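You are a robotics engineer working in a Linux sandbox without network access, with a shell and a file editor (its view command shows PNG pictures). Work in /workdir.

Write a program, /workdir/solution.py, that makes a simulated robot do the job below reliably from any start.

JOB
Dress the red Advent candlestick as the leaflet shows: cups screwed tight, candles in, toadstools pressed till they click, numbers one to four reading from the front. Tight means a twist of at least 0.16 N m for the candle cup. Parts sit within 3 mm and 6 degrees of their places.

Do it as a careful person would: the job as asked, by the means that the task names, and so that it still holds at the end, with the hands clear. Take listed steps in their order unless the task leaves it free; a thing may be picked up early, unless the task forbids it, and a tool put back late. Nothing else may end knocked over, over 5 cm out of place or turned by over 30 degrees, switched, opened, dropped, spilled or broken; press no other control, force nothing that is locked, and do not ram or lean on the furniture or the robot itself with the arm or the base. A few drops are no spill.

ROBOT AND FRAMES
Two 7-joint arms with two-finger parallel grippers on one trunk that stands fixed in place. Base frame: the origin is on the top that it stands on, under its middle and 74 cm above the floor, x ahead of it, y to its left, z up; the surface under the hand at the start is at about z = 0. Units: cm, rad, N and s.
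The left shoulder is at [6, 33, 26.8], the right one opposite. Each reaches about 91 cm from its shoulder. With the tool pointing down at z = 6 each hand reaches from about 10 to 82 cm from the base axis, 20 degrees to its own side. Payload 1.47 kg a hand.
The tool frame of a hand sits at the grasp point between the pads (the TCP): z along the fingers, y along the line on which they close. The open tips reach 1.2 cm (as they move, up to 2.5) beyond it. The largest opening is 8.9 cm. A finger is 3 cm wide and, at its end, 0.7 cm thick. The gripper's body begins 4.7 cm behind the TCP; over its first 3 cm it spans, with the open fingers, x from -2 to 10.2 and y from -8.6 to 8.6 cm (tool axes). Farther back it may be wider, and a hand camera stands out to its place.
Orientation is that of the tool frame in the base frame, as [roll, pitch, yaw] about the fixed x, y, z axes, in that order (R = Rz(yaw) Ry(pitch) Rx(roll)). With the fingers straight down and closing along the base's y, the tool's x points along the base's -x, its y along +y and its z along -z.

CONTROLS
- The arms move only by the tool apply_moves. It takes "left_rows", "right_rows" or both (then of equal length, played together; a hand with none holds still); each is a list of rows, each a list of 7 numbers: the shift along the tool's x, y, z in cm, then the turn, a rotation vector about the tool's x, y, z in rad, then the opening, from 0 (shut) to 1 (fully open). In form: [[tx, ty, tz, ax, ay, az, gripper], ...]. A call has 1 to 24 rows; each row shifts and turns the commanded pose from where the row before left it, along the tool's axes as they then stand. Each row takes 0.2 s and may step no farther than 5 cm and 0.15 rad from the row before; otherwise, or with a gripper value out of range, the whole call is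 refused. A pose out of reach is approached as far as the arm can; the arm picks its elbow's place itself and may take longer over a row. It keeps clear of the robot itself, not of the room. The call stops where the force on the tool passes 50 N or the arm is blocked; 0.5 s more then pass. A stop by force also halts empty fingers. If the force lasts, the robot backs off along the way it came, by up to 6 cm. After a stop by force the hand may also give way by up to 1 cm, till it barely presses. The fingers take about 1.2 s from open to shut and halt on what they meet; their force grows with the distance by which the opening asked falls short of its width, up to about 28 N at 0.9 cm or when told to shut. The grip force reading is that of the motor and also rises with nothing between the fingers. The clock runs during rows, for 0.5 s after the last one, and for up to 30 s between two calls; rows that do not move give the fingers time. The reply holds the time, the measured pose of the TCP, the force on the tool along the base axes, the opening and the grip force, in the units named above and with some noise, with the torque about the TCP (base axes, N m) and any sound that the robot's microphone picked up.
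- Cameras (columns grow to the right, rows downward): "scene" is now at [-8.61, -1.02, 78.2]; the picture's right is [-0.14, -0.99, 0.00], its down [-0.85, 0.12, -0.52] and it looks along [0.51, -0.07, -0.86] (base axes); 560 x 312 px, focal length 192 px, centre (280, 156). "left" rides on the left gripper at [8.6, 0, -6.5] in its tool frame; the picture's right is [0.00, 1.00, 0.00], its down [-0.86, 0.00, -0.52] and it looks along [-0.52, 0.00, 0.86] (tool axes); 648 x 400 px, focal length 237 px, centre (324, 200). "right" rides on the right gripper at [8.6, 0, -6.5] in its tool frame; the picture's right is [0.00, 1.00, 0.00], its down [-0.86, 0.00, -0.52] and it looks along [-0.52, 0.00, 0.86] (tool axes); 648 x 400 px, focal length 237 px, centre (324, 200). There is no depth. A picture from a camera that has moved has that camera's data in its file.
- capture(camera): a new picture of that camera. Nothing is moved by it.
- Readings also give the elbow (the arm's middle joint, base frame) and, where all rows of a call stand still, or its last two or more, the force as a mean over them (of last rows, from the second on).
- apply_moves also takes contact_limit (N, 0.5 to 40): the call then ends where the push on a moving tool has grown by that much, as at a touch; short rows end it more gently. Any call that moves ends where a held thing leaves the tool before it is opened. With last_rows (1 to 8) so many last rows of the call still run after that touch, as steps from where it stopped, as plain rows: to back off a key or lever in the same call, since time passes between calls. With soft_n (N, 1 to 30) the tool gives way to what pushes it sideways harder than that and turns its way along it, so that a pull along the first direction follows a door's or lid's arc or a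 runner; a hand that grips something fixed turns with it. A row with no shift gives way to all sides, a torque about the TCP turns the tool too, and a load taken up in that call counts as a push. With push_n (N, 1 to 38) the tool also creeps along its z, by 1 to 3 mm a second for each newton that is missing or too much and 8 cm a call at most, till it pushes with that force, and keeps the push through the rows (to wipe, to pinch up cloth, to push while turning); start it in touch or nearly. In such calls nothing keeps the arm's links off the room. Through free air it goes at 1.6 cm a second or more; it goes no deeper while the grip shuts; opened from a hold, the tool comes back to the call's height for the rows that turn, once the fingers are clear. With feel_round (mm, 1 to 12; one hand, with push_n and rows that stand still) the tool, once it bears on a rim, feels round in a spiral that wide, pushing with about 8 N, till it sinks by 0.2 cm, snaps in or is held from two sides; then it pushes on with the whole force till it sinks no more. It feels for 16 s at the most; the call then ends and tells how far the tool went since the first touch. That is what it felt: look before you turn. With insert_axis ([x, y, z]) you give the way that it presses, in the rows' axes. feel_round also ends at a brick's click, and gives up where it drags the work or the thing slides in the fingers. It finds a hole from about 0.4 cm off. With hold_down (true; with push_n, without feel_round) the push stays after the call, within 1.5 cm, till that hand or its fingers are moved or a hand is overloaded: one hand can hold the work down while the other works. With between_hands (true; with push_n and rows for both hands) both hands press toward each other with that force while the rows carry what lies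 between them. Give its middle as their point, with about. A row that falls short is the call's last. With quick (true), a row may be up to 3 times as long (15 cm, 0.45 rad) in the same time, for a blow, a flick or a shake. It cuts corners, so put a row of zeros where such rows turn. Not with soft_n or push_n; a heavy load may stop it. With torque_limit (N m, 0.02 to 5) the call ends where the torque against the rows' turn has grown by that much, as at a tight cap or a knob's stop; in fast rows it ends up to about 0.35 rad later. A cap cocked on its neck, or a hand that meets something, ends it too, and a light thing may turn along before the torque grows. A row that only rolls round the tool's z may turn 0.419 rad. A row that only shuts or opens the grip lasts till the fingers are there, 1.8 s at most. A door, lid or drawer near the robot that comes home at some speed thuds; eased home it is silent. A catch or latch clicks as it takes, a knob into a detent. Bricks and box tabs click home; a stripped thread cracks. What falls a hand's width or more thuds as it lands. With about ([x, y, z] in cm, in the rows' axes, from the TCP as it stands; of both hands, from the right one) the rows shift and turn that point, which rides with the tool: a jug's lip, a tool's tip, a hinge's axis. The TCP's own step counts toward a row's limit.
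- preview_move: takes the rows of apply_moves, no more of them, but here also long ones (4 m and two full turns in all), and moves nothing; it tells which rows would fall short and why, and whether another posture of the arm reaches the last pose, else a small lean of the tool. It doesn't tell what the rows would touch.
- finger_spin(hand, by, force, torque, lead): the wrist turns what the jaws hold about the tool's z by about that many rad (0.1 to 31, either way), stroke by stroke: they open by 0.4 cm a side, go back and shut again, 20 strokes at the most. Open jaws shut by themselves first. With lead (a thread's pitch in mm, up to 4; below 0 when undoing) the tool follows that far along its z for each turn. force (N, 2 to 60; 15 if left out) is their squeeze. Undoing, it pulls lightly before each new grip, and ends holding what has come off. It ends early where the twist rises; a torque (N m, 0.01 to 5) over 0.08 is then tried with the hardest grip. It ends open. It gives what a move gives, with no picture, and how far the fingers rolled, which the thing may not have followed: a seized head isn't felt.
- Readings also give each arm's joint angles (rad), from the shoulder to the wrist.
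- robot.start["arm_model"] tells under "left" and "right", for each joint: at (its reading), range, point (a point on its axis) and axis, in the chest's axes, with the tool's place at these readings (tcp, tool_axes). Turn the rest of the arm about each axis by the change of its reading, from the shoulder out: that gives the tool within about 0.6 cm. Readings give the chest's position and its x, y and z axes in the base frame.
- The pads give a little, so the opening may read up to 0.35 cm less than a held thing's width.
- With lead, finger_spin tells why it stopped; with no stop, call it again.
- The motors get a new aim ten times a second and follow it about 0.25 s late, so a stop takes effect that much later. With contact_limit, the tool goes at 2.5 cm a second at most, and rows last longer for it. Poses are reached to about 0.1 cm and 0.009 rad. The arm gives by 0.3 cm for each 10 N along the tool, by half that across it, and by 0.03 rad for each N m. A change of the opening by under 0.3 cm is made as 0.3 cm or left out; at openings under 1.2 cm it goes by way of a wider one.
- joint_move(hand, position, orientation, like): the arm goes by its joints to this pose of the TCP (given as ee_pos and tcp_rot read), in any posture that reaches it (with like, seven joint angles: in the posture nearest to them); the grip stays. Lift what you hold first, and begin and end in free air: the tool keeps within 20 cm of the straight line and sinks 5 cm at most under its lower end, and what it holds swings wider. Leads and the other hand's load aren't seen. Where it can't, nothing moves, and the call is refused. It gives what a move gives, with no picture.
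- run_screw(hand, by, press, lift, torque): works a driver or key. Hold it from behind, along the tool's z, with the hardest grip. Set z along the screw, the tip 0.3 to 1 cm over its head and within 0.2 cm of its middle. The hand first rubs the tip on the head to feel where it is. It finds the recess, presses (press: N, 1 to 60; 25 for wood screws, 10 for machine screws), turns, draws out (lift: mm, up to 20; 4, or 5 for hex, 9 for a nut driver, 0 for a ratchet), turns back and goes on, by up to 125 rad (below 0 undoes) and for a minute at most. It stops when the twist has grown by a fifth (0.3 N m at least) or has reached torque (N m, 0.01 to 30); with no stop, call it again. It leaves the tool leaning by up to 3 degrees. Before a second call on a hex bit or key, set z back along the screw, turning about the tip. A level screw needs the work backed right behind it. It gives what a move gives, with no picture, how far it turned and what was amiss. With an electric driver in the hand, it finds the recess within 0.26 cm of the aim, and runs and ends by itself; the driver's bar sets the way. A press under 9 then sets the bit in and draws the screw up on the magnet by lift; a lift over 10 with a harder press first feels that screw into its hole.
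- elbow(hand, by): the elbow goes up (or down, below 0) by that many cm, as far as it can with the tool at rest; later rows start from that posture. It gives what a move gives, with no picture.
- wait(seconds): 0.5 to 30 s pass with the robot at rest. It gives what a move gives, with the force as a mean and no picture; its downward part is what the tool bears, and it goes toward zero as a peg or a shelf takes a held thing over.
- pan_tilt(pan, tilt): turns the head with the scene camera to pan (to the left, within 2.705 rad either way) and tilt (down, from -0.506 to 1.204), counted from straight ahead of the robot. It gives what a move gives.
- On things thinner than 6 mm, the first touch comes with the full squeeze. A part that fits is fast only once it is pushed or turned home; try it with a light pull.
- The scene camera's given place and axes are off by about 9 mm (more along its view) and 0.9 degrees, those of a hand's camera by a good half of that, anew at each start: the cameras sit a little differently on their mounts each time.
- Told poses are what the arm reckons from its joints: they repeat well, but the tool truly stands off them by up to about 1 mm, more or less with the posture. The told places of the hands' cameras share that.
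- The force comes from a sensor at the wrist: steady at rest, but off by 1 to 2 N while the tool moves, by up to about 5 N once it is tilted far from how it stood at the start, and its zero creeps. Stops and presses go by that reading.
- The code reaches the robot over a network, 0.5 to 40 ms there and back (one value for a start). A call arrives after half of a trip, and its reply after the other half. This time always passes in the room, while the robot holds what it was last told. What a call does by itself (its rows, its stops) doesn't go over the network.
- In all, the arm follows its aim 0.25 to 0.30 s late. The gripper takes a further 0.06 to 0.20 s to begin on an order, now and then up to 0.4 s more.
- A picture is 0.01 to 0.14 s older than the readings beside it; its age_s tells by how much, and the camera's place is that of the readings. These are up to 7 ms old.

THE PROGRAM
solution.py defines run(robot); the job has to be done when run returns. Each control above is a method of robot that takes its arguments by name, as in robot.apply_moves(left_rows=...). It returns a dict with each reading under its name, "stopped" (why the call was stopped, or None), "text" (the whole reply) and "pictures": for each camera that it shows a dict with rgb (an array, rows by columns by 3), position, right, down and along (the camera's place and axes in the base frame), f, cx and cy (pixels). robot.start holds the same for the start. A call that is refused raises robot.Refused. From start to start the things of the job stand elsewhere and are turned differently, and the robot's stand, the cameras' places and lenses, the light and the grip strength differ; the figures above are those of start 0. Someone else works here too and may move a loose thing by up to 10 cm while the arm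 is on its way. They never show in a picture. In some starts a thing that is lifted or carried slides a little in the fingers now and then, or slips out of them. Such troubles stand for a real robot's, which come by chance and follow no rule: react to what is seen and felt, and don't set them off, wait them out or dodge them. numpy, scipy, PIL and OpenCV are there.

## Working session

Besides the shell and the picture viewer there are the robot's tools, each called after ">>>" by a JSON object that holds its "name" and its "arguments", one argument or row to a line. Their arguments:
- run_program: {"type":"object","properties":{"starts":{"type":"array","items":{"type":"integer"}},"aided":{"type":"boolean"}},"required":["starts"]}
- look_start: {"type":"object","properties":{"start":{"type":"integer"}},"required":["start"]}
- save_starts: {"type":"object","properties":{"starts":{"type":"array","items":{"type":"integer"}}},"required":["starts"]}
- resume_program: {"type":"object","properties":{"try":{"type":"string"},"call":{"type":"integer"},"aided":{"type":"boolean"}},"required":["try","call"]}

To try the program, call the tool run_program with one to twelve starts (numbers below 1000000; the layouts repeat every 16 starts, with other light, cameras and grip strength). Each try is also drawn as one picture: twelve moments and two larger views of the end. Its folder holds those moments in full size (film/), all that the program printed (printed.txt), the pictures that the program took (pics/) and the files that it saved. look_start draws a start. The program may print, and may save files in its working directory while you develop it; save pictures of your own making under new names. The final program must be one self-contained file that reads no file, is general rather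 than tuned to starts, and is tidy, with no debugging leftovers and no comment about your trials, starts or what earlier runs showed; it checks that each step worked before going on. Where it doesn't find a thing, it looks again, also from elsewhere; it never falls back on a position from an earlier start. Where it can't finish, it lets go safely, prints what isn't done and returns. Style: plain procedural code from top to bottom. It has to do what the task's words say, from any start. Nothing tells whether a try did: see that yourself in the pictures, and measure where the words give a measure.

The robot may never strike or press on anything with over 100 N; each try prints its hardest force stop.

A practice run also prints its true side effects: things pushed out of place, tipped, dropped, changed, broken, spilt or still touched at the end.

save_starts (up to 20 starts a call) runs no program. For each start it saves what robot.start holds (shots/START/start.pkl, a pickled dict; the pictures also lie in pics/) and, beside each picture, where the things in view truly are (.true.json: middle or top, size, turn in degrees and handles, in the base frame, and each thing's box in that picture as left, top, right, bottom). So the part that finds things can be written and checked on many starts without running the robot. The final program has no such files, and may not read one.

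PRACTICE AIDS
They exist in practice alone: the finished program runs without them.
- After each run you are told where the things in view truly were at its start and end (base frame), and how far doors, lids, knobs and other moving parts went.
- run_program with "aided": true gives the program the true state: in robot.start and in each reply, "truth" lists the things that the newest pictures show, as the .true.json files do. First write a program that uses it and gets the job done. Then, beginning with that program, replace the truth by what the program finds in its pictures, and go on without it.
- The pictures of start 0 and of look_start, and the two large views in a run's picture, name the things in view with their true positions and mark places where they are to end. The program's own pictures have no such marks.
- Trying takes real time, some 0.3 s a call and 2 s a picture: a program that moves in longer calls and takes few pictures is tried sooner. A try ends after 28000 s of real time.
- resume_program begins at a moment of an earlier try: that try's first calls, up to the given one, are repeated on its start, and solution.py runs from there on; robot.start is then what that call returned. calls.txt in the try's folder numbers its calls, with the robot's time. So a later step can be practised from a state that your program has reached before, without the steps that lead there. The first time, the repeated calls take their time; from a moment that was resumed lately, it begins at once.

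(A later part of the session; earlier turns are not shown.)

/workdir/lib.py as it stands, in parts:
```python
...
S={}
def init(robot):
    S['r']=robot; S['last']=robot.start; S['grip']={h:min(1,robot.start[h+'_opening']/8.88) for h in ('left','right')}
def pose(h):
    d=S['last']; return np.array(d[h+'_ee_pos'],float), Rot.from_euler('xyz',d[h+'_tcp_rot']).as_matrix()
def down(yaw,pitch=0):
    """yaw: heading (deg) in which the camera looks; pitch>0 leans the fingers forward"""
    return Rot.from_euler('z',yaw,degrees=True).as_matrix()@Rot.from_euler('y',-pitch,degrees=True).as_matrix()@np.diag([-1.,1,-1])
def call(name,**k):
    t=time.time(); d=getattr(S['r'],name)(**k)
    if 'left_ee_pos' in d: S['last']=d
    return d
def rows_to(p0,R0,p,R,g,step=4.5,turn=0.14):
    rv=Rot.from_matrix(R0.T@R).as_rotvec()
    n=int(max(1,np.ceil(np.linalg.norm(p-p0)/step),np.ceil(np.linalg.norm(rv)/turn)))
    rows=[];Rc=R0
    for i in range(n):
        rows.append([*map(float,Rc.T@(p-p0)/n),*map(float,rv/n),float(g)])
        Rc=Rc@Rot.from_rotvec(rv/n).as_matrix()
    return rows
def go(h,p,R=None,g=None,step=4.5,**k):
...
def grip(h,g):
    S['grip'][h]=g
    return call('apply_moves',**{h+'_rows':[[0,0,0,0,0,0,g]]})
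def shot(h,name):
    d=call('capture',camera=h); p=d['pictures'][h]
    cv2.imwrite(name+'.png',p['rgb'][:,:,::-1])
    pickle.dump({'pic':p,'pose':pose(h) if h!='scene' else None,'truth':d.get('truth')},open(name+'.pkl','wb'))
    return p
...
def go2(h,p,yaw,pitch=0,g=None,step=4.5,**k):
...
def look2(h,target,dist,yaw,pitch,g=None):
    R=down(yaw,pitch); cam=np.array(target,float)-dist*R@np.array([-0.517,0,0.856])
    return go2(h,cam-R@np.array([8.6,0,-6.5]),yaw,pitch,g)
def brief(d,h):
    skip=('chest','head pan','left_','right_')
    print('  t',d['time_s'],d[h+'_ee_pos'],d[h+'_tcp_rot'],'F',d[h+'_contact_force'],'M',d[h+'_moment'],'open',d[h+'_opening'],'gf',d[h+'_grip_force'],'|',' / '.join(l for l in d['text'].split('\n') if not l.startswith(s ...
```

View /workdir/v/a.png

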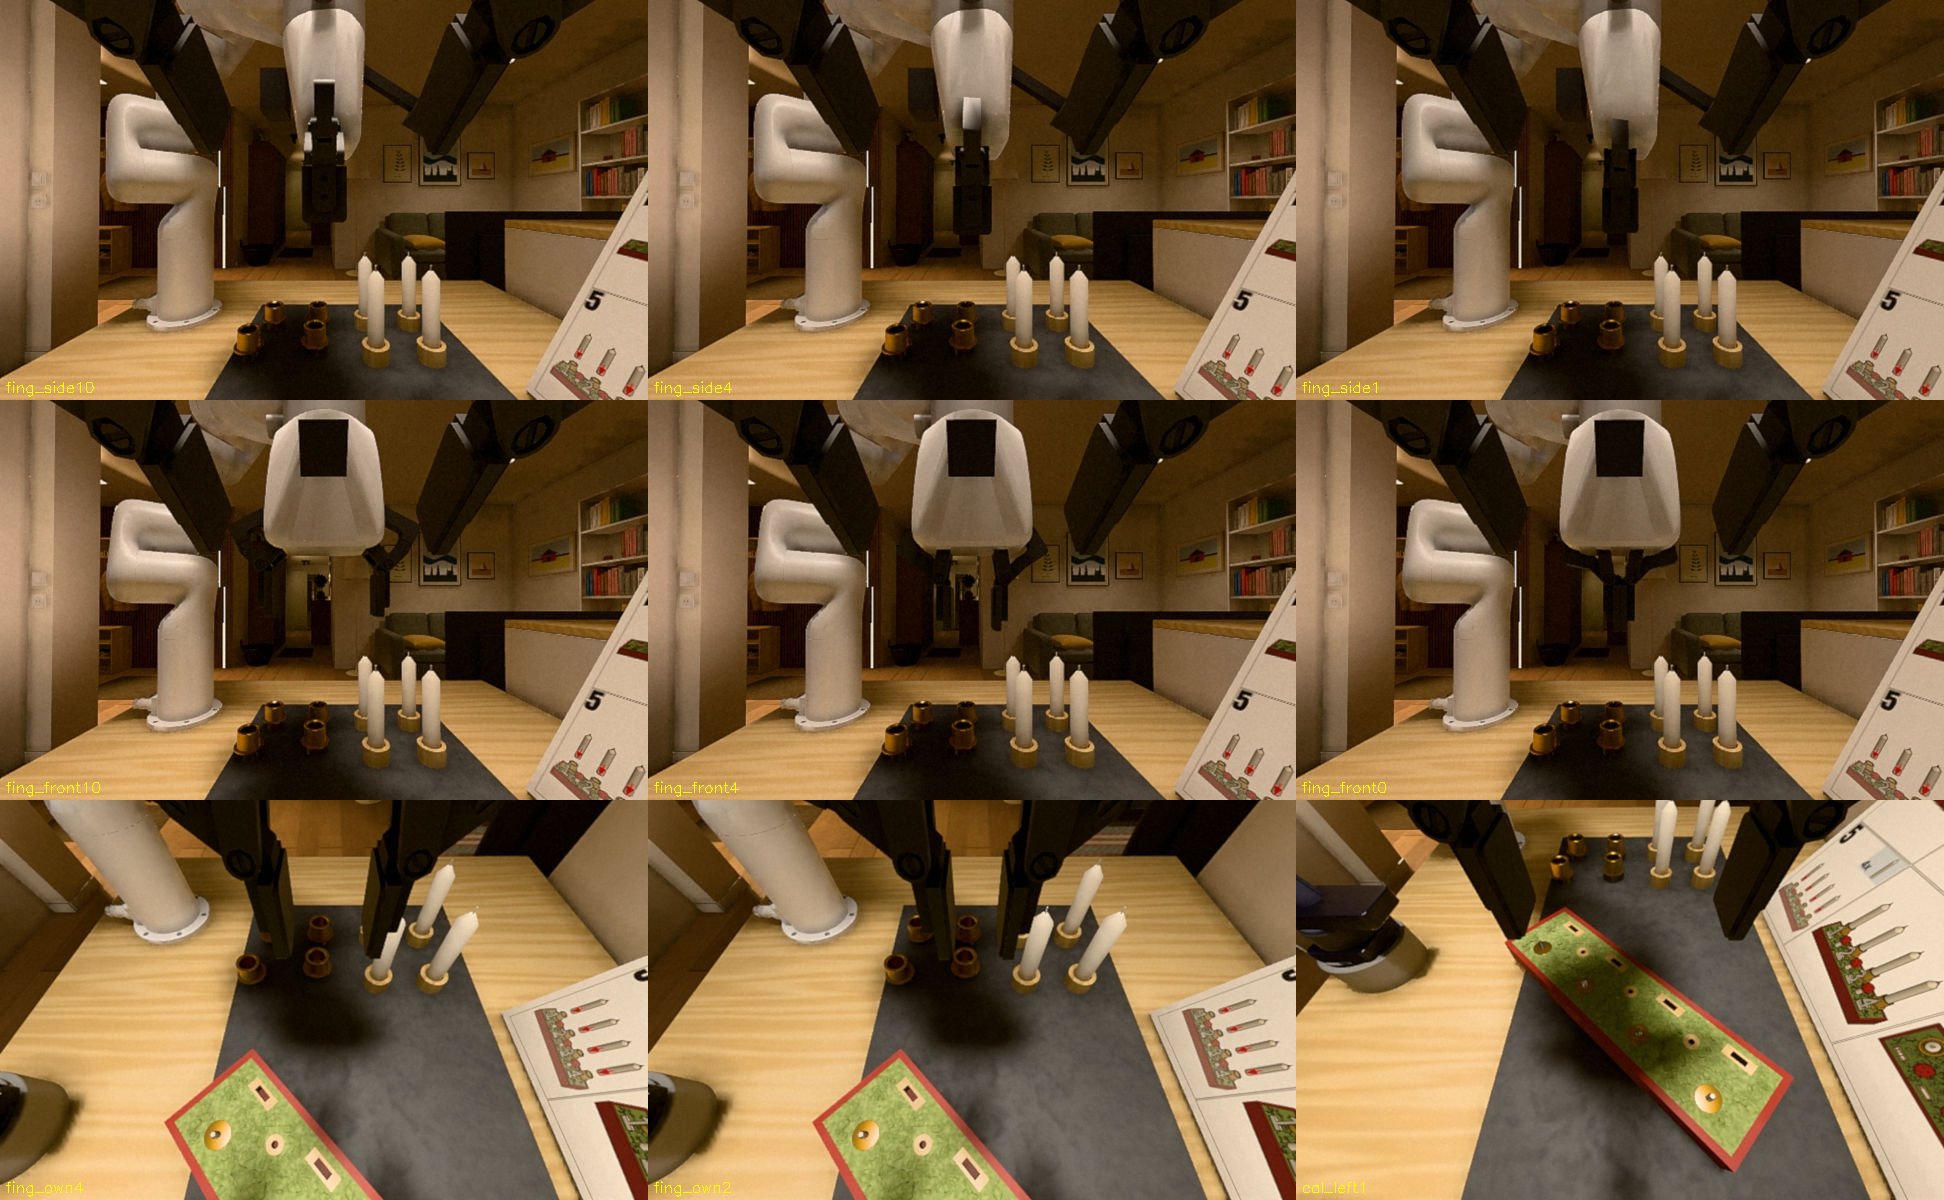

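```bash
cd /workdir; cat > t_rect.py <<'EOF'
import pickle,cv2,numpy as np
def proj(p,P):
    d=P-p['position']; z=d@p['along']
    return np.stack([p['cx']+p['f']*(d@p['right'])/z-0.5,p['cy']+p['f']*(d@p['down'])/z-0.5],-1)
outs=[]
for f in ['runs/003_start0/trough1','runs/004_start0/cal_right0','runs/004_start0/cal_left4']:
    p=pickle.load(open(f+'.pkl','rb'))['pic']
    u,v=np.meshgrid(np.arange(-18,18,0.04),np.arange(6,-6,-0.04)); a=np.radians(135)
    P=np.stack([33.5+u*np.cos(a)-v*np.sin(a),-8+u*np.sin(a)+v*np.cos(a),4+0*u],-1)
    q=proj(p,P).astype(np.float32)
    im=cv2.remap(p['rgb'],q[...,0],q[...,1],cv2.INTER_CUBIC)
    f=im.astype(float)+4; g=np.log(f[...,1]/f[...,0])
    g=np.clip(128+g*300,0,255).astype(np.uint8)
    outs.append(np.hstack([im[...,::-1],cv2.cvtColor(g,cv2.COLOR_GRAY2BGR)]))
cv2.imwrite('v/a.png',np.vstack(outs))
ims=[]
for n in ['fing_side4','fing_front10','fing_front4','fing_front0']:
    p=pickle.load(open(f'runs/004_start0/{n}.pkl','rb'))['pic']
    u,v=np.meshgrid(np.arange(-7,7,0.04),np.arange(8,-4,-0.04))
    y=8.05-(1.8 if 'side' in n else 1.5)
    P=np.stack([32.97+u,y+0*u,21.95+v],-1); q=proj(p,P).astype(np.float32)
    im=cv2.remap(p['rgb'],q[...,0],q[...,1],cv2.INTER_CUBIC)
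    im=(np.clip(im/110,0,1)**0.6*255).astype(np.uint8)[...,::-1].copy()
    for k in range(0,350,25): im[200,k]=(0,255,0); im[:,k][::25]=(0,255,0)
    ims.append(im)
cv2.imwrite('v/b.png',np.hstack(ims))
EOF
python3 t_rect.py
```

```text
(no output)
```

View /workdir/v/a.png

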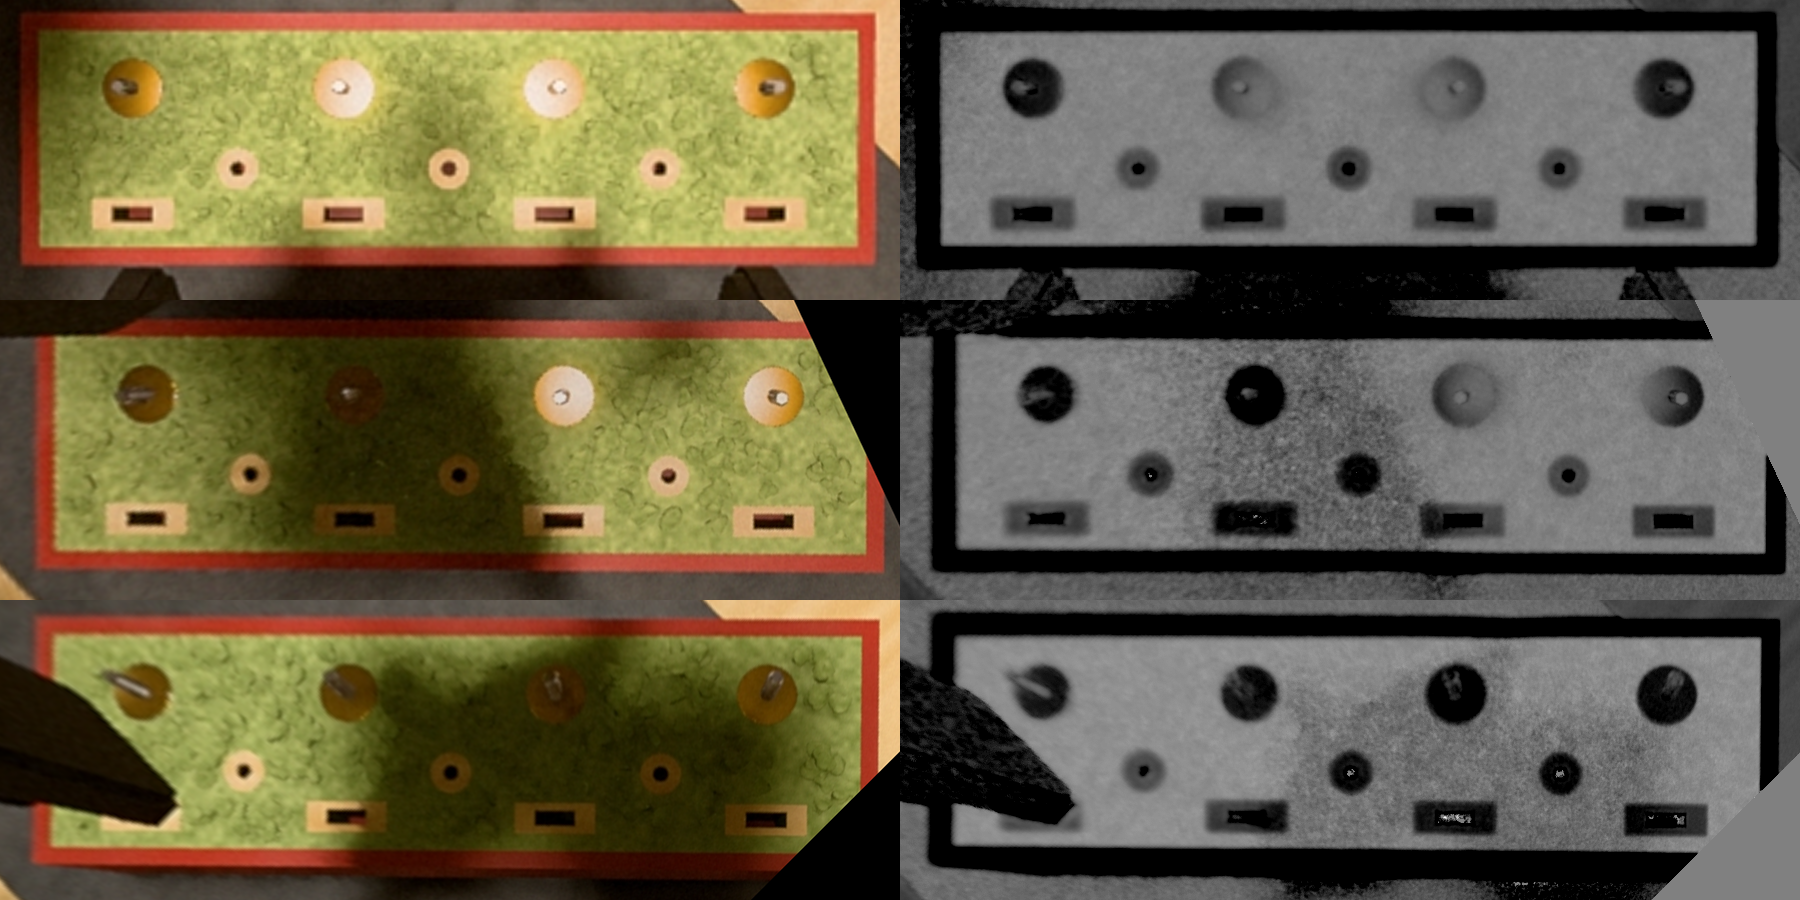

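View /workdir/v/b.png

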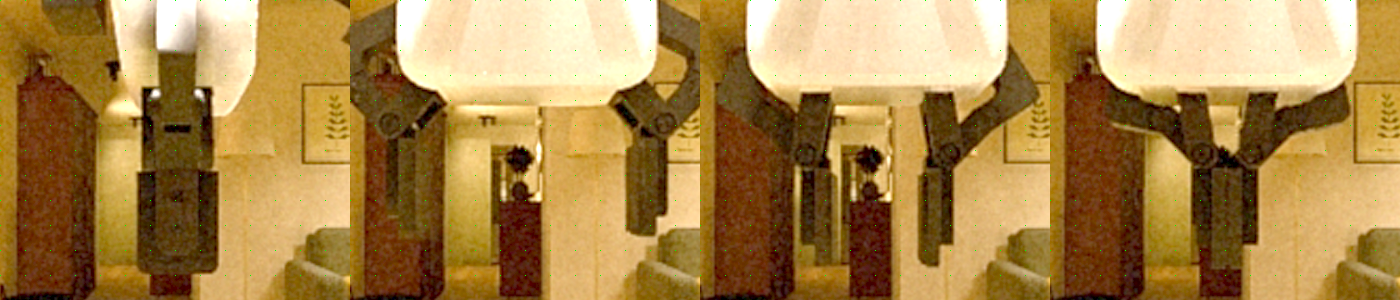

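```bash
cd /workdir; cat > t_ba.py <<'EOF'
import pickle,cv2,numpy as np,glob
from scipy.optimize import least_squares
from scipy.spatial.transform import Rotation as Rot
from scipy.ndimage import map_coordinates,gaussian_filter1d
np.set_printoptions(precision=3,suppress=True,linewidth=200)
def T(p,R):
    M=np.eye(4);M[:3,:3]=R;M[:3,3]=p;return M
def ex(v): return T(v[:3],Rot.from_rotvec(v[3:6]).as_matrix())
views=[]
for f in sorted(glob.glob('runs/004_start0/cal_*.pkl')+glob.glob('runs/003_start0/trough*.pkl')):
    d=pickle.load(open(f,'rb')); p=d['pic']; C=T(p['position'],np.stack([p['right'],p['down'],p['along']],1))
    print(f,(np.linalg.inv(T(*d['pose']))@C)[:3].ravel())
    views.append((0 if 'left' in f else 1,C,p))
def model(m):
    L,W,sp,sy,sr,hy,hr,fy,fl,fw=m; P=[];N=[];K=[]
    def rect(c,a,b,s,k,na,nb):
        for t in np.linspace(-1,1,na+2)[1:-1]:
            for e in (-1,1): P.append([c[0]+t*a,c[1]+e*b]);N.append([0,e*s]);K.append(k)
        for t in np.linspace(-1,1,nb+2)[1:-1]:
            for e in (-1,1): P.append([c[0]+e*a,c[1]+t*b]);N.append([e*s,0]);K.append(k)
    def circ(c,r,k,n):
        for a in np.arange(n)*2*np.pi/n: P.append([c[0]+r*np.cos(a),c[1]+r*np.sin(a)]);N.append([-np.cos(a),-np.sin(a)]);K.append(k)
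    rect([0,0],L,W,1,0,60,16)
    for i in (-1.5,-.5,.5,1.5): rect([i*sp,fy],fl,fw,-1,1,6,2); circ([i*sp,sy],sr,2,16)
    for i in (-1,0,1): circ([i*sp,hy],hr,3,14)
    P=np.array(P);N=np.array(N); return np.c_[P,0*P[:,0]],np.c_[N,0*P[:,0]],np.array(K)
def proj(C,p,P,k=(1,0,0,0)):
    d=(P-C[:3,3])@C[:3,:3]; u=d[:,:2]/d[:,2:]; u=u*(1+k[1]*(u**2).sum(1,keepdims=True))
    return u*p['f']*k[0]+[p['cx']-.5+k[2],p['cy']-.5+k[3]]
def hits(p,q,n,reach):
    s=np.arange(-reach-2,reach+2.01,.25); g=q[:,None]+s[None,:,None]*n[:,None]
    rgb=p['rgb'].astype(float); R,G=[map_coordinates(rgb[...,c],[g[...,1],g[...,0]],order=1,cval=np.nan) for c in (0,1)]
    f=(G-R)/((G+R).mean(1,keepdims=True)+10); d=-gaussian_filter1d(f,3,axis=1,order=1)[:,8:-8]*4
    d=np.nan_to_num(d); i=np.clip(d.argmax(1),1,d.shape[1]-2); r=np.arange(len(i))
    a,b,c=d[r,i-1],d[r,i],d[r,i+1]; off=s[8:-8][i]+.25*np.clip((a-c)/(2*(a-2*b+c)-1e-9),-1,1)
    moss=((G-R)/(G+R+10))[r,i]
    return q+off[:,None]*n,(b>0.02)&(b>=a)&(b>=c)&(moss>-0.05)
x=np.r_[33.5,-8,4,0,0,np.radians(135),np.zeros(12),16.3,4.3,8.4,2,1.2,-1.2,.8,-3,1.6,.62,1,0,0,0]
import sys
for name,free in (('rigid',np.r_[0:18]),('model',np.r_[0:28]),('lens',np.r_[0:32])):
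  for reach in (9,6,3,2,2) if name=='rigid' else (2,2):
    W=ex(x[:6]); P,N,K=model(x[18:28]); obs=[]
    for h,C,p in views:
        C2=C@ex(x[6+6*h:12+6*h]); Pw=P@W[:3,:3].T+W[:3,3]; Nw=N@W[:3,:3].T
        q=proj(C2,p,Pw,x[28:]); t=proj(C2,p,Pw+.01*np.cross(W[:3,2],Nw),x[28:])-q; n=np.c_[t[:,1],-t[:,0]]; n/=np.linalg.norm(n,axis=1,keepdims=True)
        n*=np.sign(((proj(C2,p,Pw+.01*Nw,x[28:])-q)*n).sum(1))[:,None]
        e,ok=hits(p,q,n,reach); obs.append((e[ok],n[ok],ok))
    def res(v,sep=False):
        y=x.copy();y[free]=v; W=ex(y[:6]); Pw=model(y[18:28])[0]@W[:3,:3].T+W[:3,3]
        r=[((proj(C@ex(y[6+6*h:12+6*h]),p,Pw[ok],y[28:])-e)*n).sum(1) for (h,C,p),(e,n,ok) in zip(views,obs)]
        return r if sep else np.concatenate(r)
    x[free]=least_squares(res,x[free],loss='cauchy',f_scale=max(.5,reach/4)).x
  print(name,x[:6],'\n L',x[6:12],'R',x[12:18],'\n',x[18:28],x[28:]); print([ (len(r),round(1.48*np.median(abs(r)),2)) for r in res(x[free],True)])
  if name=='model':
    pickle.dump(x,open('cal0.pkl','wb'))
    for (h,C,p),(e,n,ok) in zip(views,obs):
        f=lambda v:((proj(C@ex(x[6+6*h:12+6*h]),p,(P@(W@ex(v))[:3,:3].T+(W@ex(v))[:3,3])[ok])-e)*n).sum(1)
        v=least_squares(f,np.zeros(6),loss='cauchy',f_scale=.5); print(h,v.x,round(1.48*np.median(abs(v.fun)),2))
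EOF
python3 t_ba.py
```

```text
runs/003_start0/trough1.pkl [ 0.    -0.856 -0.517  8.588  1.     0.     0.    -0.053 -0.    -0.517  0.856 -6.305]
runs/003_start0/trough2.pkl [ 0.001 -0.856 -0.518  8.573  1.     0.     0.001 -0.044 -0.001 -0.518  0.856 -6.298]
runs/003_start0/trough3.pkl [ 0.001 -0.856 -0.516  8.595  1.     0.001  0.001 -0.025 -0.001 -0.516  0.856 -6.311]
runs/004_start0/cal_left0.pkl [ 0.001 -0.856 -0.517  8.804  1.     0.001  0.002  0.059 -0.001 -0.517  0.856 -6.451]
runs/004_start0/cal_left1.pkl [ 0.    -0.856 -0.517  8.791  1.     0.    -0.     0.081  0.    -0.517  0.856 -6.446]
runs/004_start0/cal_left2.pkl [ 0.001 -0.855 -0.518  8.8    1.     0.001  0.     0.079  0.    -0.518  0.855 -6.38 ]
runs/004_start0/cal_left3.pkl [-0.001 -0.856 -0.517  8.783  1.     0.    -0.001  0.086  0.001 -0.517  0.856 -6.413]
runs/004_start0/cal_left4.pkl [-0.001 -0.856 -0.518  8.796  1.    -0.    -0.001  0.11   0.001 -0.518  0.856 -6.396]
runs/004_start0/cal_right0.pkl [ 0.001 -0.856 -0.517  8.585  1.    -0.     0.002 -0.04  -0.002 -0.516  0.856 -6.311]
runs/004_start0/cal_right1.pkl [ 0.    -0.856 -0.517  8.595  1.     0.001 -0.001 -0.046  0.001 -0.517  0.856 -6.316]
runs/004_start0/cal_right2.pkl [ 0.001 -0.856 -0.516  8.597  1.     0.001  0.    -0.034  0.    -0.516  0.856 -6.281]
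runs/004_start0/cal_right3.pkl [-0.    -0.855 -0.518  8.594  1.     0.    -0.001 -0.028  0.001 -0.518  0.855 -6.285]
runs/004_start0/cal_right4.pkl [-0.    -0.856 -0.518  8.615  1.     0.    -0.001 -0.051  0.    -0.518  0.856 -6.276]
rigid [33.492 -7.965  4.099 -0.001 -0.002  2.354] 
 L [ 0.026 -0.316 -0.216 -0.007  0.009 -0.004] R [-0.112  0.358  0.027 -0.005  0.006  0.002] 
 [16.3   4.3   8.4   2.    1.2  -1.2   0.8  -3.    1.6   0.62] [1. 0. 0. 0.]
[(305, np.float64(0.26)), (213, np.float64(1.0)), (289, np.float64(0.45)), (276, np.float64(0.57)), (287, np.float64(0.38)), (262, np.float64(0.34)), (286, np.float64(0.29)), (262, np.float64(0.33)), (245, np.float64(0.36)), (255, np.float64(0.31)), (262, np.float64(0.34)), (247, np.float64(0.26)), (249, np.float64(0.69))]
model [33.492 -7.962  4.095 -0.001 -0.002  2.355] 
 L [ 0.022 -0.327 -0.106 -0.008  0.009 -0.005] R [-0.112  0.344  0.115 -0.005  0.006  0.002] 
 [16.245  4.288  8.353  1.987  1.171 -1.191  0.812 -2.978  1.625  0.627] [1. 0. 0. 0.]
[(304, np.float64(0.26)), (215, np.float64(1.0)), (289, np.float64(0.32)), (275, np.float64(0.58)), (282, np.float64(0.33)), (264, np.float64(0.27)), (283, np.float64(0.22)), (260, np.float64(0.34)), (246, np.float64(0.38)), (255, np.float64(0.28)), (262, np.float64(0.25)), (247, np.float64(0.23)), (249, np.float64(0.69))]
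1 [-0.051  0.015  0.035  0.002 -0.005  0.   ] 0.13
1 [-0.148 -0.022 -0.026 -0.    -0.004 -0.002] 0.12
1 [-0.019  0.003  0.011  0.    -0.001  0.004] 0.15
0 [ 0.009 -0.028  0.037 -0.005 -0.001 -0.   ] 0.14
0 [ 0.038  0.01  -0.033 -0.007 -0.001 -0.   ] 0.14
0 [ 0.021 -0.004 -0.046  0.002 -0.001 -0.   ] 0.22
0 [ 0.035 -0.001 -0.015  0.001 -0.003 -0.   ] 0.13
0 [ 0.033  0.016 -0.059  0.005 -0.002 -0.   ] 0.15
1 [-0.082  0.013  0.018 -0.003 -0.003 -0.001] 0.16
1 [-0.002 -0.009  0.014  0.002  0.002  0.002] 0.15
1 [-0.02   0.03  -0.031  0.003  0.002  0.001] 0.13
1 [ 0.027 -0.007 -0.003  0.003  0.001  0.001] 0.13
1 [-0.05   0.039 -0.012  0.001 -0.005  0.001] 0.14
lens [33.491 -7.966  4.091 -0.001 -0.002  2.355] 
 L [ 0.035 -0.318 -0.23   0.002  0.011 -0.006] R [-0.077  0.324  0.017  0.002  0.007  0.001] 
 [16.401  4.341  8.449  2.011  1.184 -1.207  0.822 -3.016  1.64   0.634] [ 0.992  0.005  0.514 -2.082]
[(303, np.float64(0.24)), (224, np.float64(0.84)), (290, np.float64(0.4)), (274, np.float64(0.69)), (281, np.float64(0.31)), (264, np.float64(0.29)), (281, np.float64(0.2)), (266, np.float64(0.33)), (244, np.float64(0.36)), (255, np.float64(0.24)), (265, np.float64(0.29)), (248, np.float64(0.22)), (248, np.float64(0.59))]
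```

```bash
cd /workdir; cat >> lib.py <<'EOF'
def still(h,n=2,**k): return call('apply_moves',**{h+'_rows':[[0,0,0,0,0,0,S['grip'][h]]]*n},**k)
def snap(h,name):
    call('wait',seconds=0.5); return shot(h,name)
def fine(h,p,R,n=3):
    for i in range(n):
        p1,R1=pose(h); e=p1-p; r=Rot.from_matrix(R.T@R1).as_rotvec()
        print('   fine',e,r)
        if np.linalg.norm(e)<0.03 and np.linalg.norm(r)<0.004: break
        call('apply_moves',**{h+'_rows':rows_to(p1,R1,np.array(p,float),R,S['grip'][h])+[[0,0,0,0,0,0,S['grip'][h]]]*2})
def tr(u,v,z=0,c=(33.49,-7.96,4.05),yaw=135):
    a=np.radians(yaw); return np.array([c[0]+u*np.cos(a)-v*np.sin(a),c[1]+u*np.sin(a)+v*np.cos(a),c[2]+z])
def truth(name):
    for t in S['r'].capture(camera='scene')['truth']:
        if name in t['name']: print('    T',t['name'],t['centre'],t['yaw'],t['tilt'],t['foot_top_z'])
EOF
cat > main.py <<'EOF'
def run(robot):
    init(robot); h='left'
    go2('right',[35,-35,30],-90)
    go2(h,[32,27,20],135,g=0.55)
    brief(call('wait',seconds=0.5),h);brief(call('wait',seconds=0.5),h); brief(still(h),h)
    fine(h,[32,27,20],down(135),5)
    for i in range(4): brief(call('apply_moves',left_rows=[[0.03,0,0,0,0,0,.55],[0,0,0,0,0,0,.55]]),h)
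    for i in range(3): brief(call('apply_moves',left_rows=[[0,0,-0.2,0,0,0,.55],[0,0,0,0,0,0,.55]]),h)
    go2(h,[32,27,9],135); fine(h,[32,27,9],down(135)); snap(h,'cup_above')
    go2(h,[32,27,5.5],135); fine(h,[32,27,5.5],down(135)); snap(h,'cup_open')
    brief(grip(h,0),h); snap(h,'cup_grip')
    go2(h,[32,27,18],135); go2(h,[25,12,16],180); snap(h,'cup_own')
    look2('right',[25,12,13],17,-270,59); snap('right','cup_side'); truth('cup')
    go2('right',[35,-35,30],-180)
    p=tr(-12.6,2,7); go2(h,p+[0,0,4],180); go2(h,p,180); fine(h,p,down(180)); snap(h,'cup_over')
    brief(go2(h,tr(-12.6,2,4),180,step=0.3,contact_limit=4),h); snap(h,'cup_touch')
    brief(still(h,3,push_n=8),h)
    brief(call('finger_spin',hand=h,by=31,force=20,torque=0.25,lead=1.0),h); snap(h,'cup_spun'); truth('cup'); truth('trough')
    brief(call('finger_spin',hand=h,by=31,force=20,torque=0.25,lead=1.0),h); snap(h,'cup_spun2'); truth('cup'); truth('trough')
    go(h,pose(h)[0]+[0,0,8],g=0.6); snap(h,'cup_done')
EOF
cat lib.py main.py > solution.py
```

```text
(no output)
```

>>> {"name": "run_program", "arguments": {
  "starts": [0],
  "aided": true
}}

```text
start 0: the program ran to its end; ended at 155 s after 66 calls; force stops 0; side effects: none; picture: runs/005_start0/film.png
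truly, at the start (base frame, cm): candle trough middle [33.5, -8.0, 3.1], turned 135.0 degrees; advent candle middle [40.0, 18.5, 6.9], turned -90.0 degrees; advent candle middle [40.0, 27.0, 6.9], turned -90.0 degrees; advent candle middle [47.5, 18.5, 6.9], turned -90.0 degrees; advent candle middle [47.5, 27.0, 6.9], turned -90.0 degrees; number one sign middle [32.0, -41.0, 4.2], turned -90.0 degrees; number two sign middle [24.5, -32.5, 4.2], turned -90.0 degrees; number three sign middle [24.5, -41.0, 4.2], turned -90.0 degrees; number four sign middle [32.0, -32.5, 4.2], turned -90.0 degrees; candle cup middle [22.6, 19.2, 2.8], turned -105.0 degrees; candle cup middle [24.5, 27.0, 2.8], turned -90.0 degrees; candle cup middle [31.7, 20.3, 2.8], turned -16.0 degrees; candle cup middle [32.0, 27.0, 2.8], turned -90.0 degrees; wooden toadstool middle [40.5, -29.5, 3.6], turned -90.0 degrees; wooden toadstool middle [40.5, -36.5, 3.6], turned -90.0 degrees; wooden toadstool middle [37.0, -45.9, 2.4], turned -142.0 degrees
truly, at the end (base frame, cm): candle trough middle [33.5, -8.0, 3.1], turned 135.0 degrees; advent candle middle [47.5, 18.5, 6.9], turned -90.0 degrees; number one sign middle [32.0, -41.0, 4.2], turned -90.0 degrees; number two sign middle [24.5, -32.5, 4.2], turned -90.0 degrees; number three sign middle [24.5, -41.0, 4.2], turned -90.0 degrees; number four sign middle [32.0, -32.5, 4.2], turned -90.0 degrees; candle cup middle [22.6, 19.2, 2.8], turned -105.0 degrees; candle cup middle [24.5, 27.0, 2.8], turned -90.0 degrees; candle cup middle [31.7, 20.3, 2.8], turned -15.0 degrees; candle cup middle [41.0, -18.3, 6.0], turned -45.0 degrees; wooden toadstool middle [40.5, -29.5, 3.6], turned -90.0 degrees; wooden toadstool middle [40.5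, -36.5, 3.6], turned -90.0 degrees; wooden toadstool middle [37.0, -45.9, 2.4], turned -142.0 degrees; black craft board middle [37.0, -7.0, 1.6], turned -90.0 degrees; candlestick leaflet middle [66.0, -7.0, 13.3], turned -90.0 degrees
5, 27.0, 2.8] -90.0 0 [0.9, 4.7]
    T candle cup [31.7, 20.3, 2.8] -16.0 0 [0.9, 4.7]
    T candle cup [24.9, 12.0, 13.3] -46.0 0 [11.4, 15.2]
right to [ 35. -35.  30.] -180 0 err [-0.04 -0.11  0.  ] [ 0.001 -0.002  0.005] q [0.4, -0.703, -0.342, 2.398, -0.222, 1.421, 0.171] elbow [-7.3, -40.51, 52.4]
left to [ 40.985 -18.284  15.05 ] 180 0 err [ 0.225 -0.006  0.12 ] [-0.004  0.003  0.   ] q [-1.501, -0.836, 2.14, 1.422, 0.714, 1.265, 0.581] elbow [8.81, 9.09, 44.42]
left to [ 40.985 -18.284  11.05 ] 180 0 err [-0.005 -0.036  0.12 ] [ 0.003 -0.003  0.   ] q [-1.503, -0.888, 2.166, 1.457, 0.757, 1.206, 0.56] elbow [8.7, 8.19, 43.0]
   fine [-0.005 -0.036  0.12 ] [ 0.003 -0.003  0.   ]
   fine [-0.065  0.034 -0.13 ] [ 0.005 -0.003  0.   ]
   fine [ 0.045  0.044 -0.02 ] [-0.006  0.005  0.   ]
STOPPED stopped in row 8 (left hand): the force on the tool changed by as much as was asked; the commanded pose now lies on the row's line, as far along as the tool got
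left to [ 40.985 -18.284   8.05 ] 180 0 err [ 0.055 -0.016  1.06 ] [ 0.006 -0.004  0.   ] q [-1.518, -0.904, 2.204, 1.473, 0.763, 1.161, 0.555] elbow [8.9, 7.9, 42.5]
  t 62.8 [41.04, -18.3, 9.11] [-3.136, 0.004, 0.0] F [-0.4, -0.1, 0.2] M [-0.01, -0.01, -0.01] open 3.0 gf 28.2 | stopped in row 8 (left hand): the force on the tool changed by as much as was asked; the commanded pose now lies on the row's line, as far along as the tool got
  t 65.1 [41.04, -18.3, 9.11] [-3.136, 0.004, 0.0] F [-2.9, 2.7, 6.9] M [0.07, 0.06, -0.02] open 3.0 gf 28.1 | 
  t 138.7 [40.94, -18.37, 8.83] [-3.141, 0.019, -2.065] F [0.2, 0.1, 0.2] M [-0.02, 0.02, 0.01] open 4.56 gf 0.1 | fingers rolled: 18.483 / strokes: 8 / stopped: the twist at the wrist rose to the torque asked for
    T candle cup [22.6, 19.2, 2.8] -105.0 0 [0.9, 4.7]
    T candle cup [24.5, 27.0, 2.8] -90.0 0 [0.9, 4.7]
    T candle cup [31.7, 20.3, 2.8] -15.0 0 [0.9, 4.7]
    T candle cup [41.0, -18.3, 6.0] -44.0 0 [4.1, 7.9]
    T candle trough [33.5, -8.0, 3.1] 135.0 0 [0.9, 5.2]
  t 152.4 [40.96, -18.32, 8.81] [3.14, 0.019, -2.098] F [0.2, -0.2, 0.0] M [0.02, 0.02, 0.01] open 4.56 gf 0.2 | fingers rolled: 0.017 / strokes: 2 / stopped: the twist at the wrist rose to the torque asked for
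    T candle cup [22.6, 19.2, 2.8] -105.0 0 [0.9, 4.7]
    T candle cup [24.5, 27.0, 2.8] -90.0 0 [0.9, 4.7]
    T candle cup [31.7, 20.3, 2.8] -15.0 0 [0.9, 4.7]
    T candle cup [41.0, -18.3, 6.0] -45.0 0 [4.1, 7.9]
    T candle trough [33.5, -8.0, 3.1] 135.0 0 [0.9, 5.2]
```

```bash
cd /workdir; R=runs/005_start0; head -42 $R/printed.txt | cut -c1-170; cat > crop.py <<'EOF'
import sys,cv2,numpy as np
# crop.py out cols scale x0 y0 x1 y1 files   (coordinates in the upright picture)
out=sys.argv[1]; cols=int(sys.argv[2]); sc=float(sys.argv[3]); x0,y0,x1,y1=map(int,sys.argv[4:8]); ims=[]
for f in sys.argv[8:]:
    im=cv2.imread(f)[::-1,::-1][y0:y1,x0:x1]; im=(255*(im/255)**0.7).astype(np.uint8)
    im=cv2.resize(im,None,fx=sc,fy=sc,interpolation=cv2.INTER_CUBIC)
    cv2.putText(im,f.split('/')[-1][:-4],(5,im.shape[0]-8),0,0.5,(0,255,255),1); ims.append(im)
while len(ims)%cols: ims.append(np.zeros_like(ims[0]))
cv2.imwrite(out,np.vstack([np.hstack(ims[i:i+cols]) for i in range(0,len(ims),cols)]))
EOF
python3 crop.py v/a.png 4 2.2 230 70 420 260 $R/cup_{above,open,grip,own,side,over,touch,done}.png
```

```text
right to [ 35. -35.  30.] -90 0 err [ 0.04 -0.01  0.02] [-0.004  0.    -0.   ] q [0.686, -0.792, -0.527, 2.389, -0.37, 1.475, -1.237] elbow [-6.01, -46.2, 50.59]
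left to [32. 27. 20.] 135 0 err [0.03 0.01 0.  ] [-0.004 -0.     0.002] q [-0.138, -0.745, 0.323, 2.717, 0.241, 1.157, -0.782] elbow [-9.79, 29.09, 51.7]
  t 8.6 [32.04, 27.01, 19.98] [3.138, 0.002, -0.789] F [0.2, -0.1, 0.1] M [0.02, 0.03, 0.0] open 4.88 gf 0.1 | 
  t 9.6 [32.04, 27.01, 19.98] [3.138, 0.002, -0.789] F [0.2, -0.1, 0.2] M [0.02, 0.02, 0.01] open 4.88 gf 0.1 | 
  t 10.6 [32.04, 27.01, 19.98] [3.138, 0.002, -0.789] F [0.2, -0.1, 0.1] M [0.02, 0.03, 0.0] open 4.88 gf 0.0 | 
   fine [ 0.04  0.01 -0.02] [-0.004 -0.002  0.004]
   fine [ 0.02  0.01 -0.02] [ 0.002  0.005 -0.005]
   fine [ 0.04  0.   -0.02] [ 0.004 -0.007  0.004]
   fine [-0.07  0.04  0.07] [0.002 0.005 0.004]
   fine [ 0.04 -0.1  -0.03] [-0.004 -0.002 -0.005]
  t 17.3 [31.94, 27.02, 19.95] [3.138, 0.002, -0.78] F [0.0, 0.0, 0.0] M [-0.01, 0.01, 0.0] open 4.88 gf 0.0 | 
  t 18.3 [32.04, 27.01, 19.95] [3.138, 0.002, -0.78] F [-0.1, 0.0, 0.0] M [0.0, -0.01, 0.0] open 4.88 gf 0.1 | 
  t 19.2 [32.04, 27.01, 19.95] [3.138, 0.002, -0.78] F [-0.1, 0.1, 0.0] M [-0.01, -0.01, 0.0] open 4.88 gf 0.0 | 
  t 20.2 [32.04, 27.01, 19.95] [3.138, 0.002, -0.78] F [-0.1, 0.1, 0.0] M [-0.01, 0.0, 0.0] open 4.88 gf 0.1 | 
  t 21.1 [32.09, 27.01, 20.18] [3.14, -0.002, -0.784] F [0.1, -0.2, 0.1] M [0.02, 0.02, 0.0] open 4.88 gf 0.1 | 
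  t 22.1 [32.08, 27.01, 20.4] [3.14, -0.002, -0.784] F [0.0, 0.0, 0.4] M [0.0, 0.0, 0.0] open 4.88 gf 0.1 | 
  t 23.1 [32.06, 26.99, 20.59] [3.14, -0.002, -0.784] F [0.0, 0.1, 0.1] M [-0.01, 0.0, 0.0] open 4.88 gf 0.0 | 
left to [32. 27.  9.] 135 0 err [-0.02  0.02  0.08] [-0.002  0.    -0.   ] q [-0.141, -0.506, 0.429, 2.916, 0.314, 0.719, -0.787] elbow [-3.61, 29.4, 54.71]
   fine [-0.02  0.02  0.08] [-0.002  0.    -0.   ]
   fine [-0.01 -0.01 -0.07] [ 0.006 -0.004  0.001]
   fine [0.   0.   0.04] [-0.002  0.002 -0.   ]
left to [32.  27.   5.5] 135 0 err [ 0.06 -0.02 -0.04] [-0.002  0.    -0.   ] q [-0.157, -0.349, 0.463, 2.946, 0.311, 0.532, -0.773] elbow [0.79, 29.8, 55.9]
   fine [ 0.06 -0.02 -0.04] [-0.002  0.    -0.   ]
   fine [-0.04 -0.01 -0.06] [-0.002  0.002 -0.   ]
   fine [-0.02  0.09  0.04] [ 0.006 -0.004 -0.   ]
  t 35.4 [32.05, 26.98, 5.53] [3.14, -0.001, -0.785] F [-0.4, -0.1, 0.3] M [-0.02, 0.0, 0.0] open 3.0 gf 27.9 | 
left to [32. 27. 18.] 135 0 err [-0.12 -0.02 -0.09] [-0.004  0.    -0.   ] q [-0.124, -0.728, 0.332, 2.77, 0.251, 1.086, -0.777] elbow [-9.51, 29.29, 52.01]
left to [25. 12. 16.] 180 0 err [-0.02 -0.01  0.01] [0.007 0.005 0.007] q [-0.058, -0.859, 0.848, 2.724, 0.658, 1.162, 0.276] elbow [-13.7, 27.9, 48.6]
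right to [25.     5.001 16.985] -270 59 err [ 0.01  -0.011 -0.005] [-0.001  0.001  0.007] q [0.791, -0.295, 0.159, 2.759, 1.991, 0.616, 0.763] elbow [2.93, -34.89, 56.3]
    T candle cup [22.6, 19.2, 2.8] -105.0 0 [0.9, 4.7]
    T candle cup [24.5, 27.0, 2.8] -90.0 0 [0.9, 4.7]
    T candle cup [31.7, 20.3, 2.8] -16.0 0 [0.9, 4.7]
    T candle cup [24.9, 12.0, 13.3] -46.0 0 [11.4, 15.2]
right to [ 35. -35.  30.] -180 0 err [-0.04 -0.11  0.  ] [ 0.001 -0.002  0.005] q [0.4, -0.703, -0.342, 2.398, -0.222, 1.421, 0.171] elbow [-7.3, -40.51, 52.4]
left to [ 40.985 -18.284  15.05 ] 180 0 err [ 0.225 -0.006  0.12 ] [-0.004  0.003  0.   ] q [-1.501, -0.836, 2.14, 1.422, 0.714, 1.265, 0.581] elbow [8.81, 9.09, 44.42]
left to [ 40.985 -18.284  11.05 ] 180 0 err [-0.005 -0.036  0.12 ] [ 0.003 -0.003  0.   ] q [-1.503, -0.888, 2.166, 1.457, 0.757, 1.206, 0.56] elbow [8.7, 8.19, 43.0]
   fine [-0.005 -0.036  0.12 ] [ 0.003 -0.003  0.   ]
   fine [-0.065  0.034 -0.13 ] [ 0.005 -0.003  0.   ]
   fine [ 0.045  0.044 -0.02 ] [-0.006  0.005  0.   ]
STOPPED stopped in row 8 (left hand): the force on the tool changed by as much as was asked; the commanded pose now lies on the row's line, as far along as the tool got
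left to [ 40.985 -18.284   8.05 ] 180 0 err [ 0.055 -0.016  1.06 ] [ 0.006 -0.004  0.   ] q [-1.518, -0.904, 2.204, 1.473, 0.763, 1.161, 0.555] elbow [8.9, 7.9, 42.5]
  t 62.8 [41.04, -18.3, 9.11] [-3.136, 0.004, 0.0] F [-0.4, -0.1, 0.2] M [-0.01, -0.01, -0.01] open 3.0 gf 28.2 | stopped in row 8 (left hand): the force on the tool chan
```

View /workdir/v/a.png

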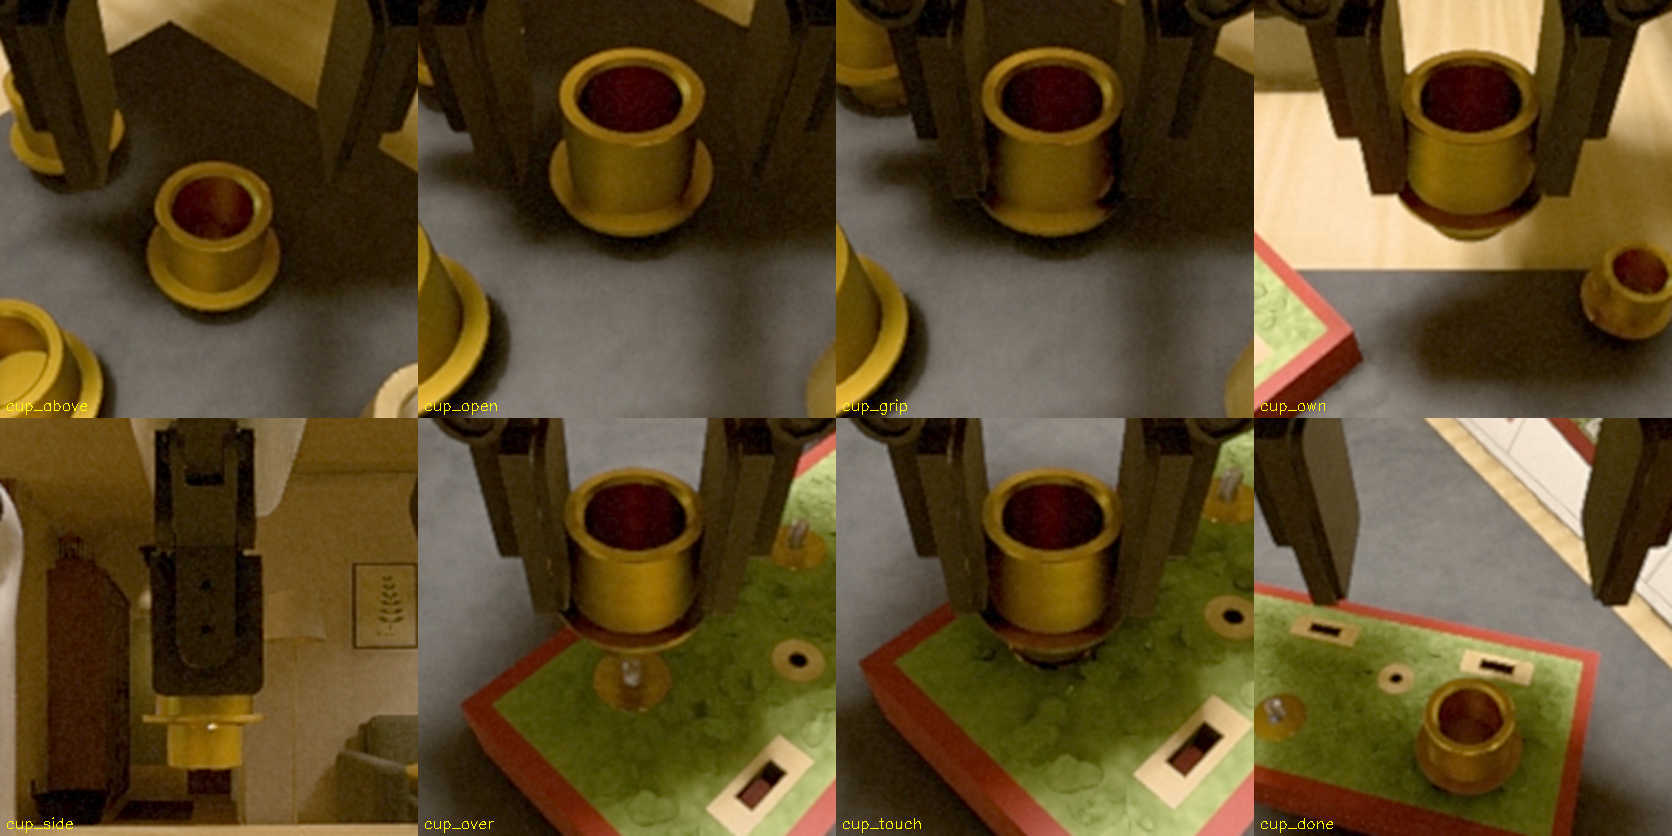

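```bash
cd /workdir; sed -i "s/c=(33.49,-7.96,4.05)/c=(33.49,-7.96,4.1)/; s/    print(h,'to',p,yaw,pitch,'err'.*/    if S.get('v'): print(h,'to',p,yaw,pitch,'err',p1-p,Rot.from_matrix(R.T@R1).as_rotvec(),'q',d[h+'_joint angles'],'elbow',d[h+'_elbow'])/; s/        print('   fine',e,r)/        pass/; s/np.linalg.norm(e)<0.03 and np.linalg.norm(r)<0.004/np.linalg.norm(e[:2])<0.05 and np.linalg.norm(r)<0.009/" lib.py
cat > main.py <<'EOF'
def run(robot):
    init(robot); h='left'
    go2(h,tr(-12.6,2,9),180,g=0.5); go2(h,tr(-12.6,2,4.6),180); brief(grip(h,0),h)
    for i in range(6): brief(call('apply_moves',left_rows=[[0,0,0,0,0,0.015,0],[0,0,0,0,0,0,0],[0,0,0,0,0,0,0]]),h)
    for i in range(3): brief(call('apply_moves',left_rows=[[0,0,0,0,0,-0.015,0],[0,0,0,0,0,0,0],[0,0,0,0,0,0,0]]),h)
    grip(h,0.5); go2(h,tr(-12.6,2,14),180); go2(h,[30,25,26],180)
    h='right'
    go2(h,[40.5,-29.5,12],-180,g=0.55); snap(h,'toad_above')
    go2(h,[40.5,-29.5,6.3],-180); fine(h,[40.5,-29.5,6.3],down(180)); snap(h,'toad_open'); brief(grip(h,0),h); snap(h,'toad_grip')
    brief(go2(h,[40.5,-29.5,8],-180,step=0.5),h); go2(h,[40.5,-29.5,16],-180); go2(h,[25,-12,16],-90); snap(h,'toad_own')
    look2('left',[25,-12,13.5],16,270,59); snap('left','toad_side'); truth('toad'); go2('left',[30,25,26],180)
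    p=tr(0,-1.2,6); go2(h,p+[0,0,4],-135); go2(h,p,-135); fine(h,p,down(-135)); snap(h,'toad_over')
    brief(go2(h,tr(0,-1.2,3),-135,step=0.3,contact_limit=3),h)
    for f in (4,10,16,24,32): brief(still(h,3,push_n=f),h)
    grip(h,0.5); go2(h,p+[0,0,4],-135); snap(h,'toad_done'); truth('toad')
    # sign four
    go2(h,[32,-32.5,14],-90,g=0.3); snap(h,'sign_above'); go2(h,[32,-32.5,7],-90); fine(h,[32,-32.5,7],down(-90)); snap(h,'sign_open'); brief(grip(h,0),h); snap(h,'sign_grip')
    brief(go2(h,[32,-32.5,9],-90,step=0.5),h); go2(h,[32,-32.5,16],-90); go2(h,[25,-12,16],-180); snap(h,'sign_own')
    look2('left',[25,-12,13.5],16,270,59); snap('left','sign_side'); go2(h,[25,-12,16],-90); snap('left','sign_side2'); truth('four'); go2('left',[30,25,26],180)
    p=tr(12.6,-3,7); go2(h,p+[0,0,4],-225); go2(h,p,-225); fine(h,p,down(-225)); snap(h,'sign_over')
    brief(go2(h,tr(12.6,-3,3),-225,step=0.3,contact_limit=3),h)
    for f in (4,10,16): brief(still(h,3,push_n=f),h)
    grip(h,0.25); go2(h,p+[0,0,6],-225); snap(h,'sign_done'); truth('four')
    go2(h,[30,-30,26],-180)
    h='left'
    go2(h,[40,18.5,19],135,g=0.5); snap(h,'cand_above'); go2(h,[40,18.5,11],135); fine(h,[40,18.5,11],down(135)); snap(h,'cand_open'); brief(grip(h,0),h); snap(h,'cand_grip')
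    brief(go2(h,[40,18.5,14],135,step=0.5),h); go2(h,[40,18.5,25],135); go2(h,[25,12,22],180); snap(h,'cand_own')
    look2('right',[25,12,17],18,-270,59); snap('right','cand_side'); truth('advent'); go2('right',[30,-30,26],-180); go2('right',[30,-45,26],-180)
    p=tr(-12.6,2,15); go2(h,p+[0,0,5],180); go2(h,p,180); fine(h,p,down(180)); snap(h,'cand_over')
    brief(go2(h,tr(-12.6,2,10),180,step=0.3,contact_limit=3),h)
    for f in (4,10,16,24): brief(still(h,3,push_n=f),h)
    grip(h,0.5); go2(h,p+[0,0,8],180); snap(h,'cand_done'); truth('advent'); truth('trough')
EOF
cat lib.py main.py > solution.py
```

```text
(no output)
```

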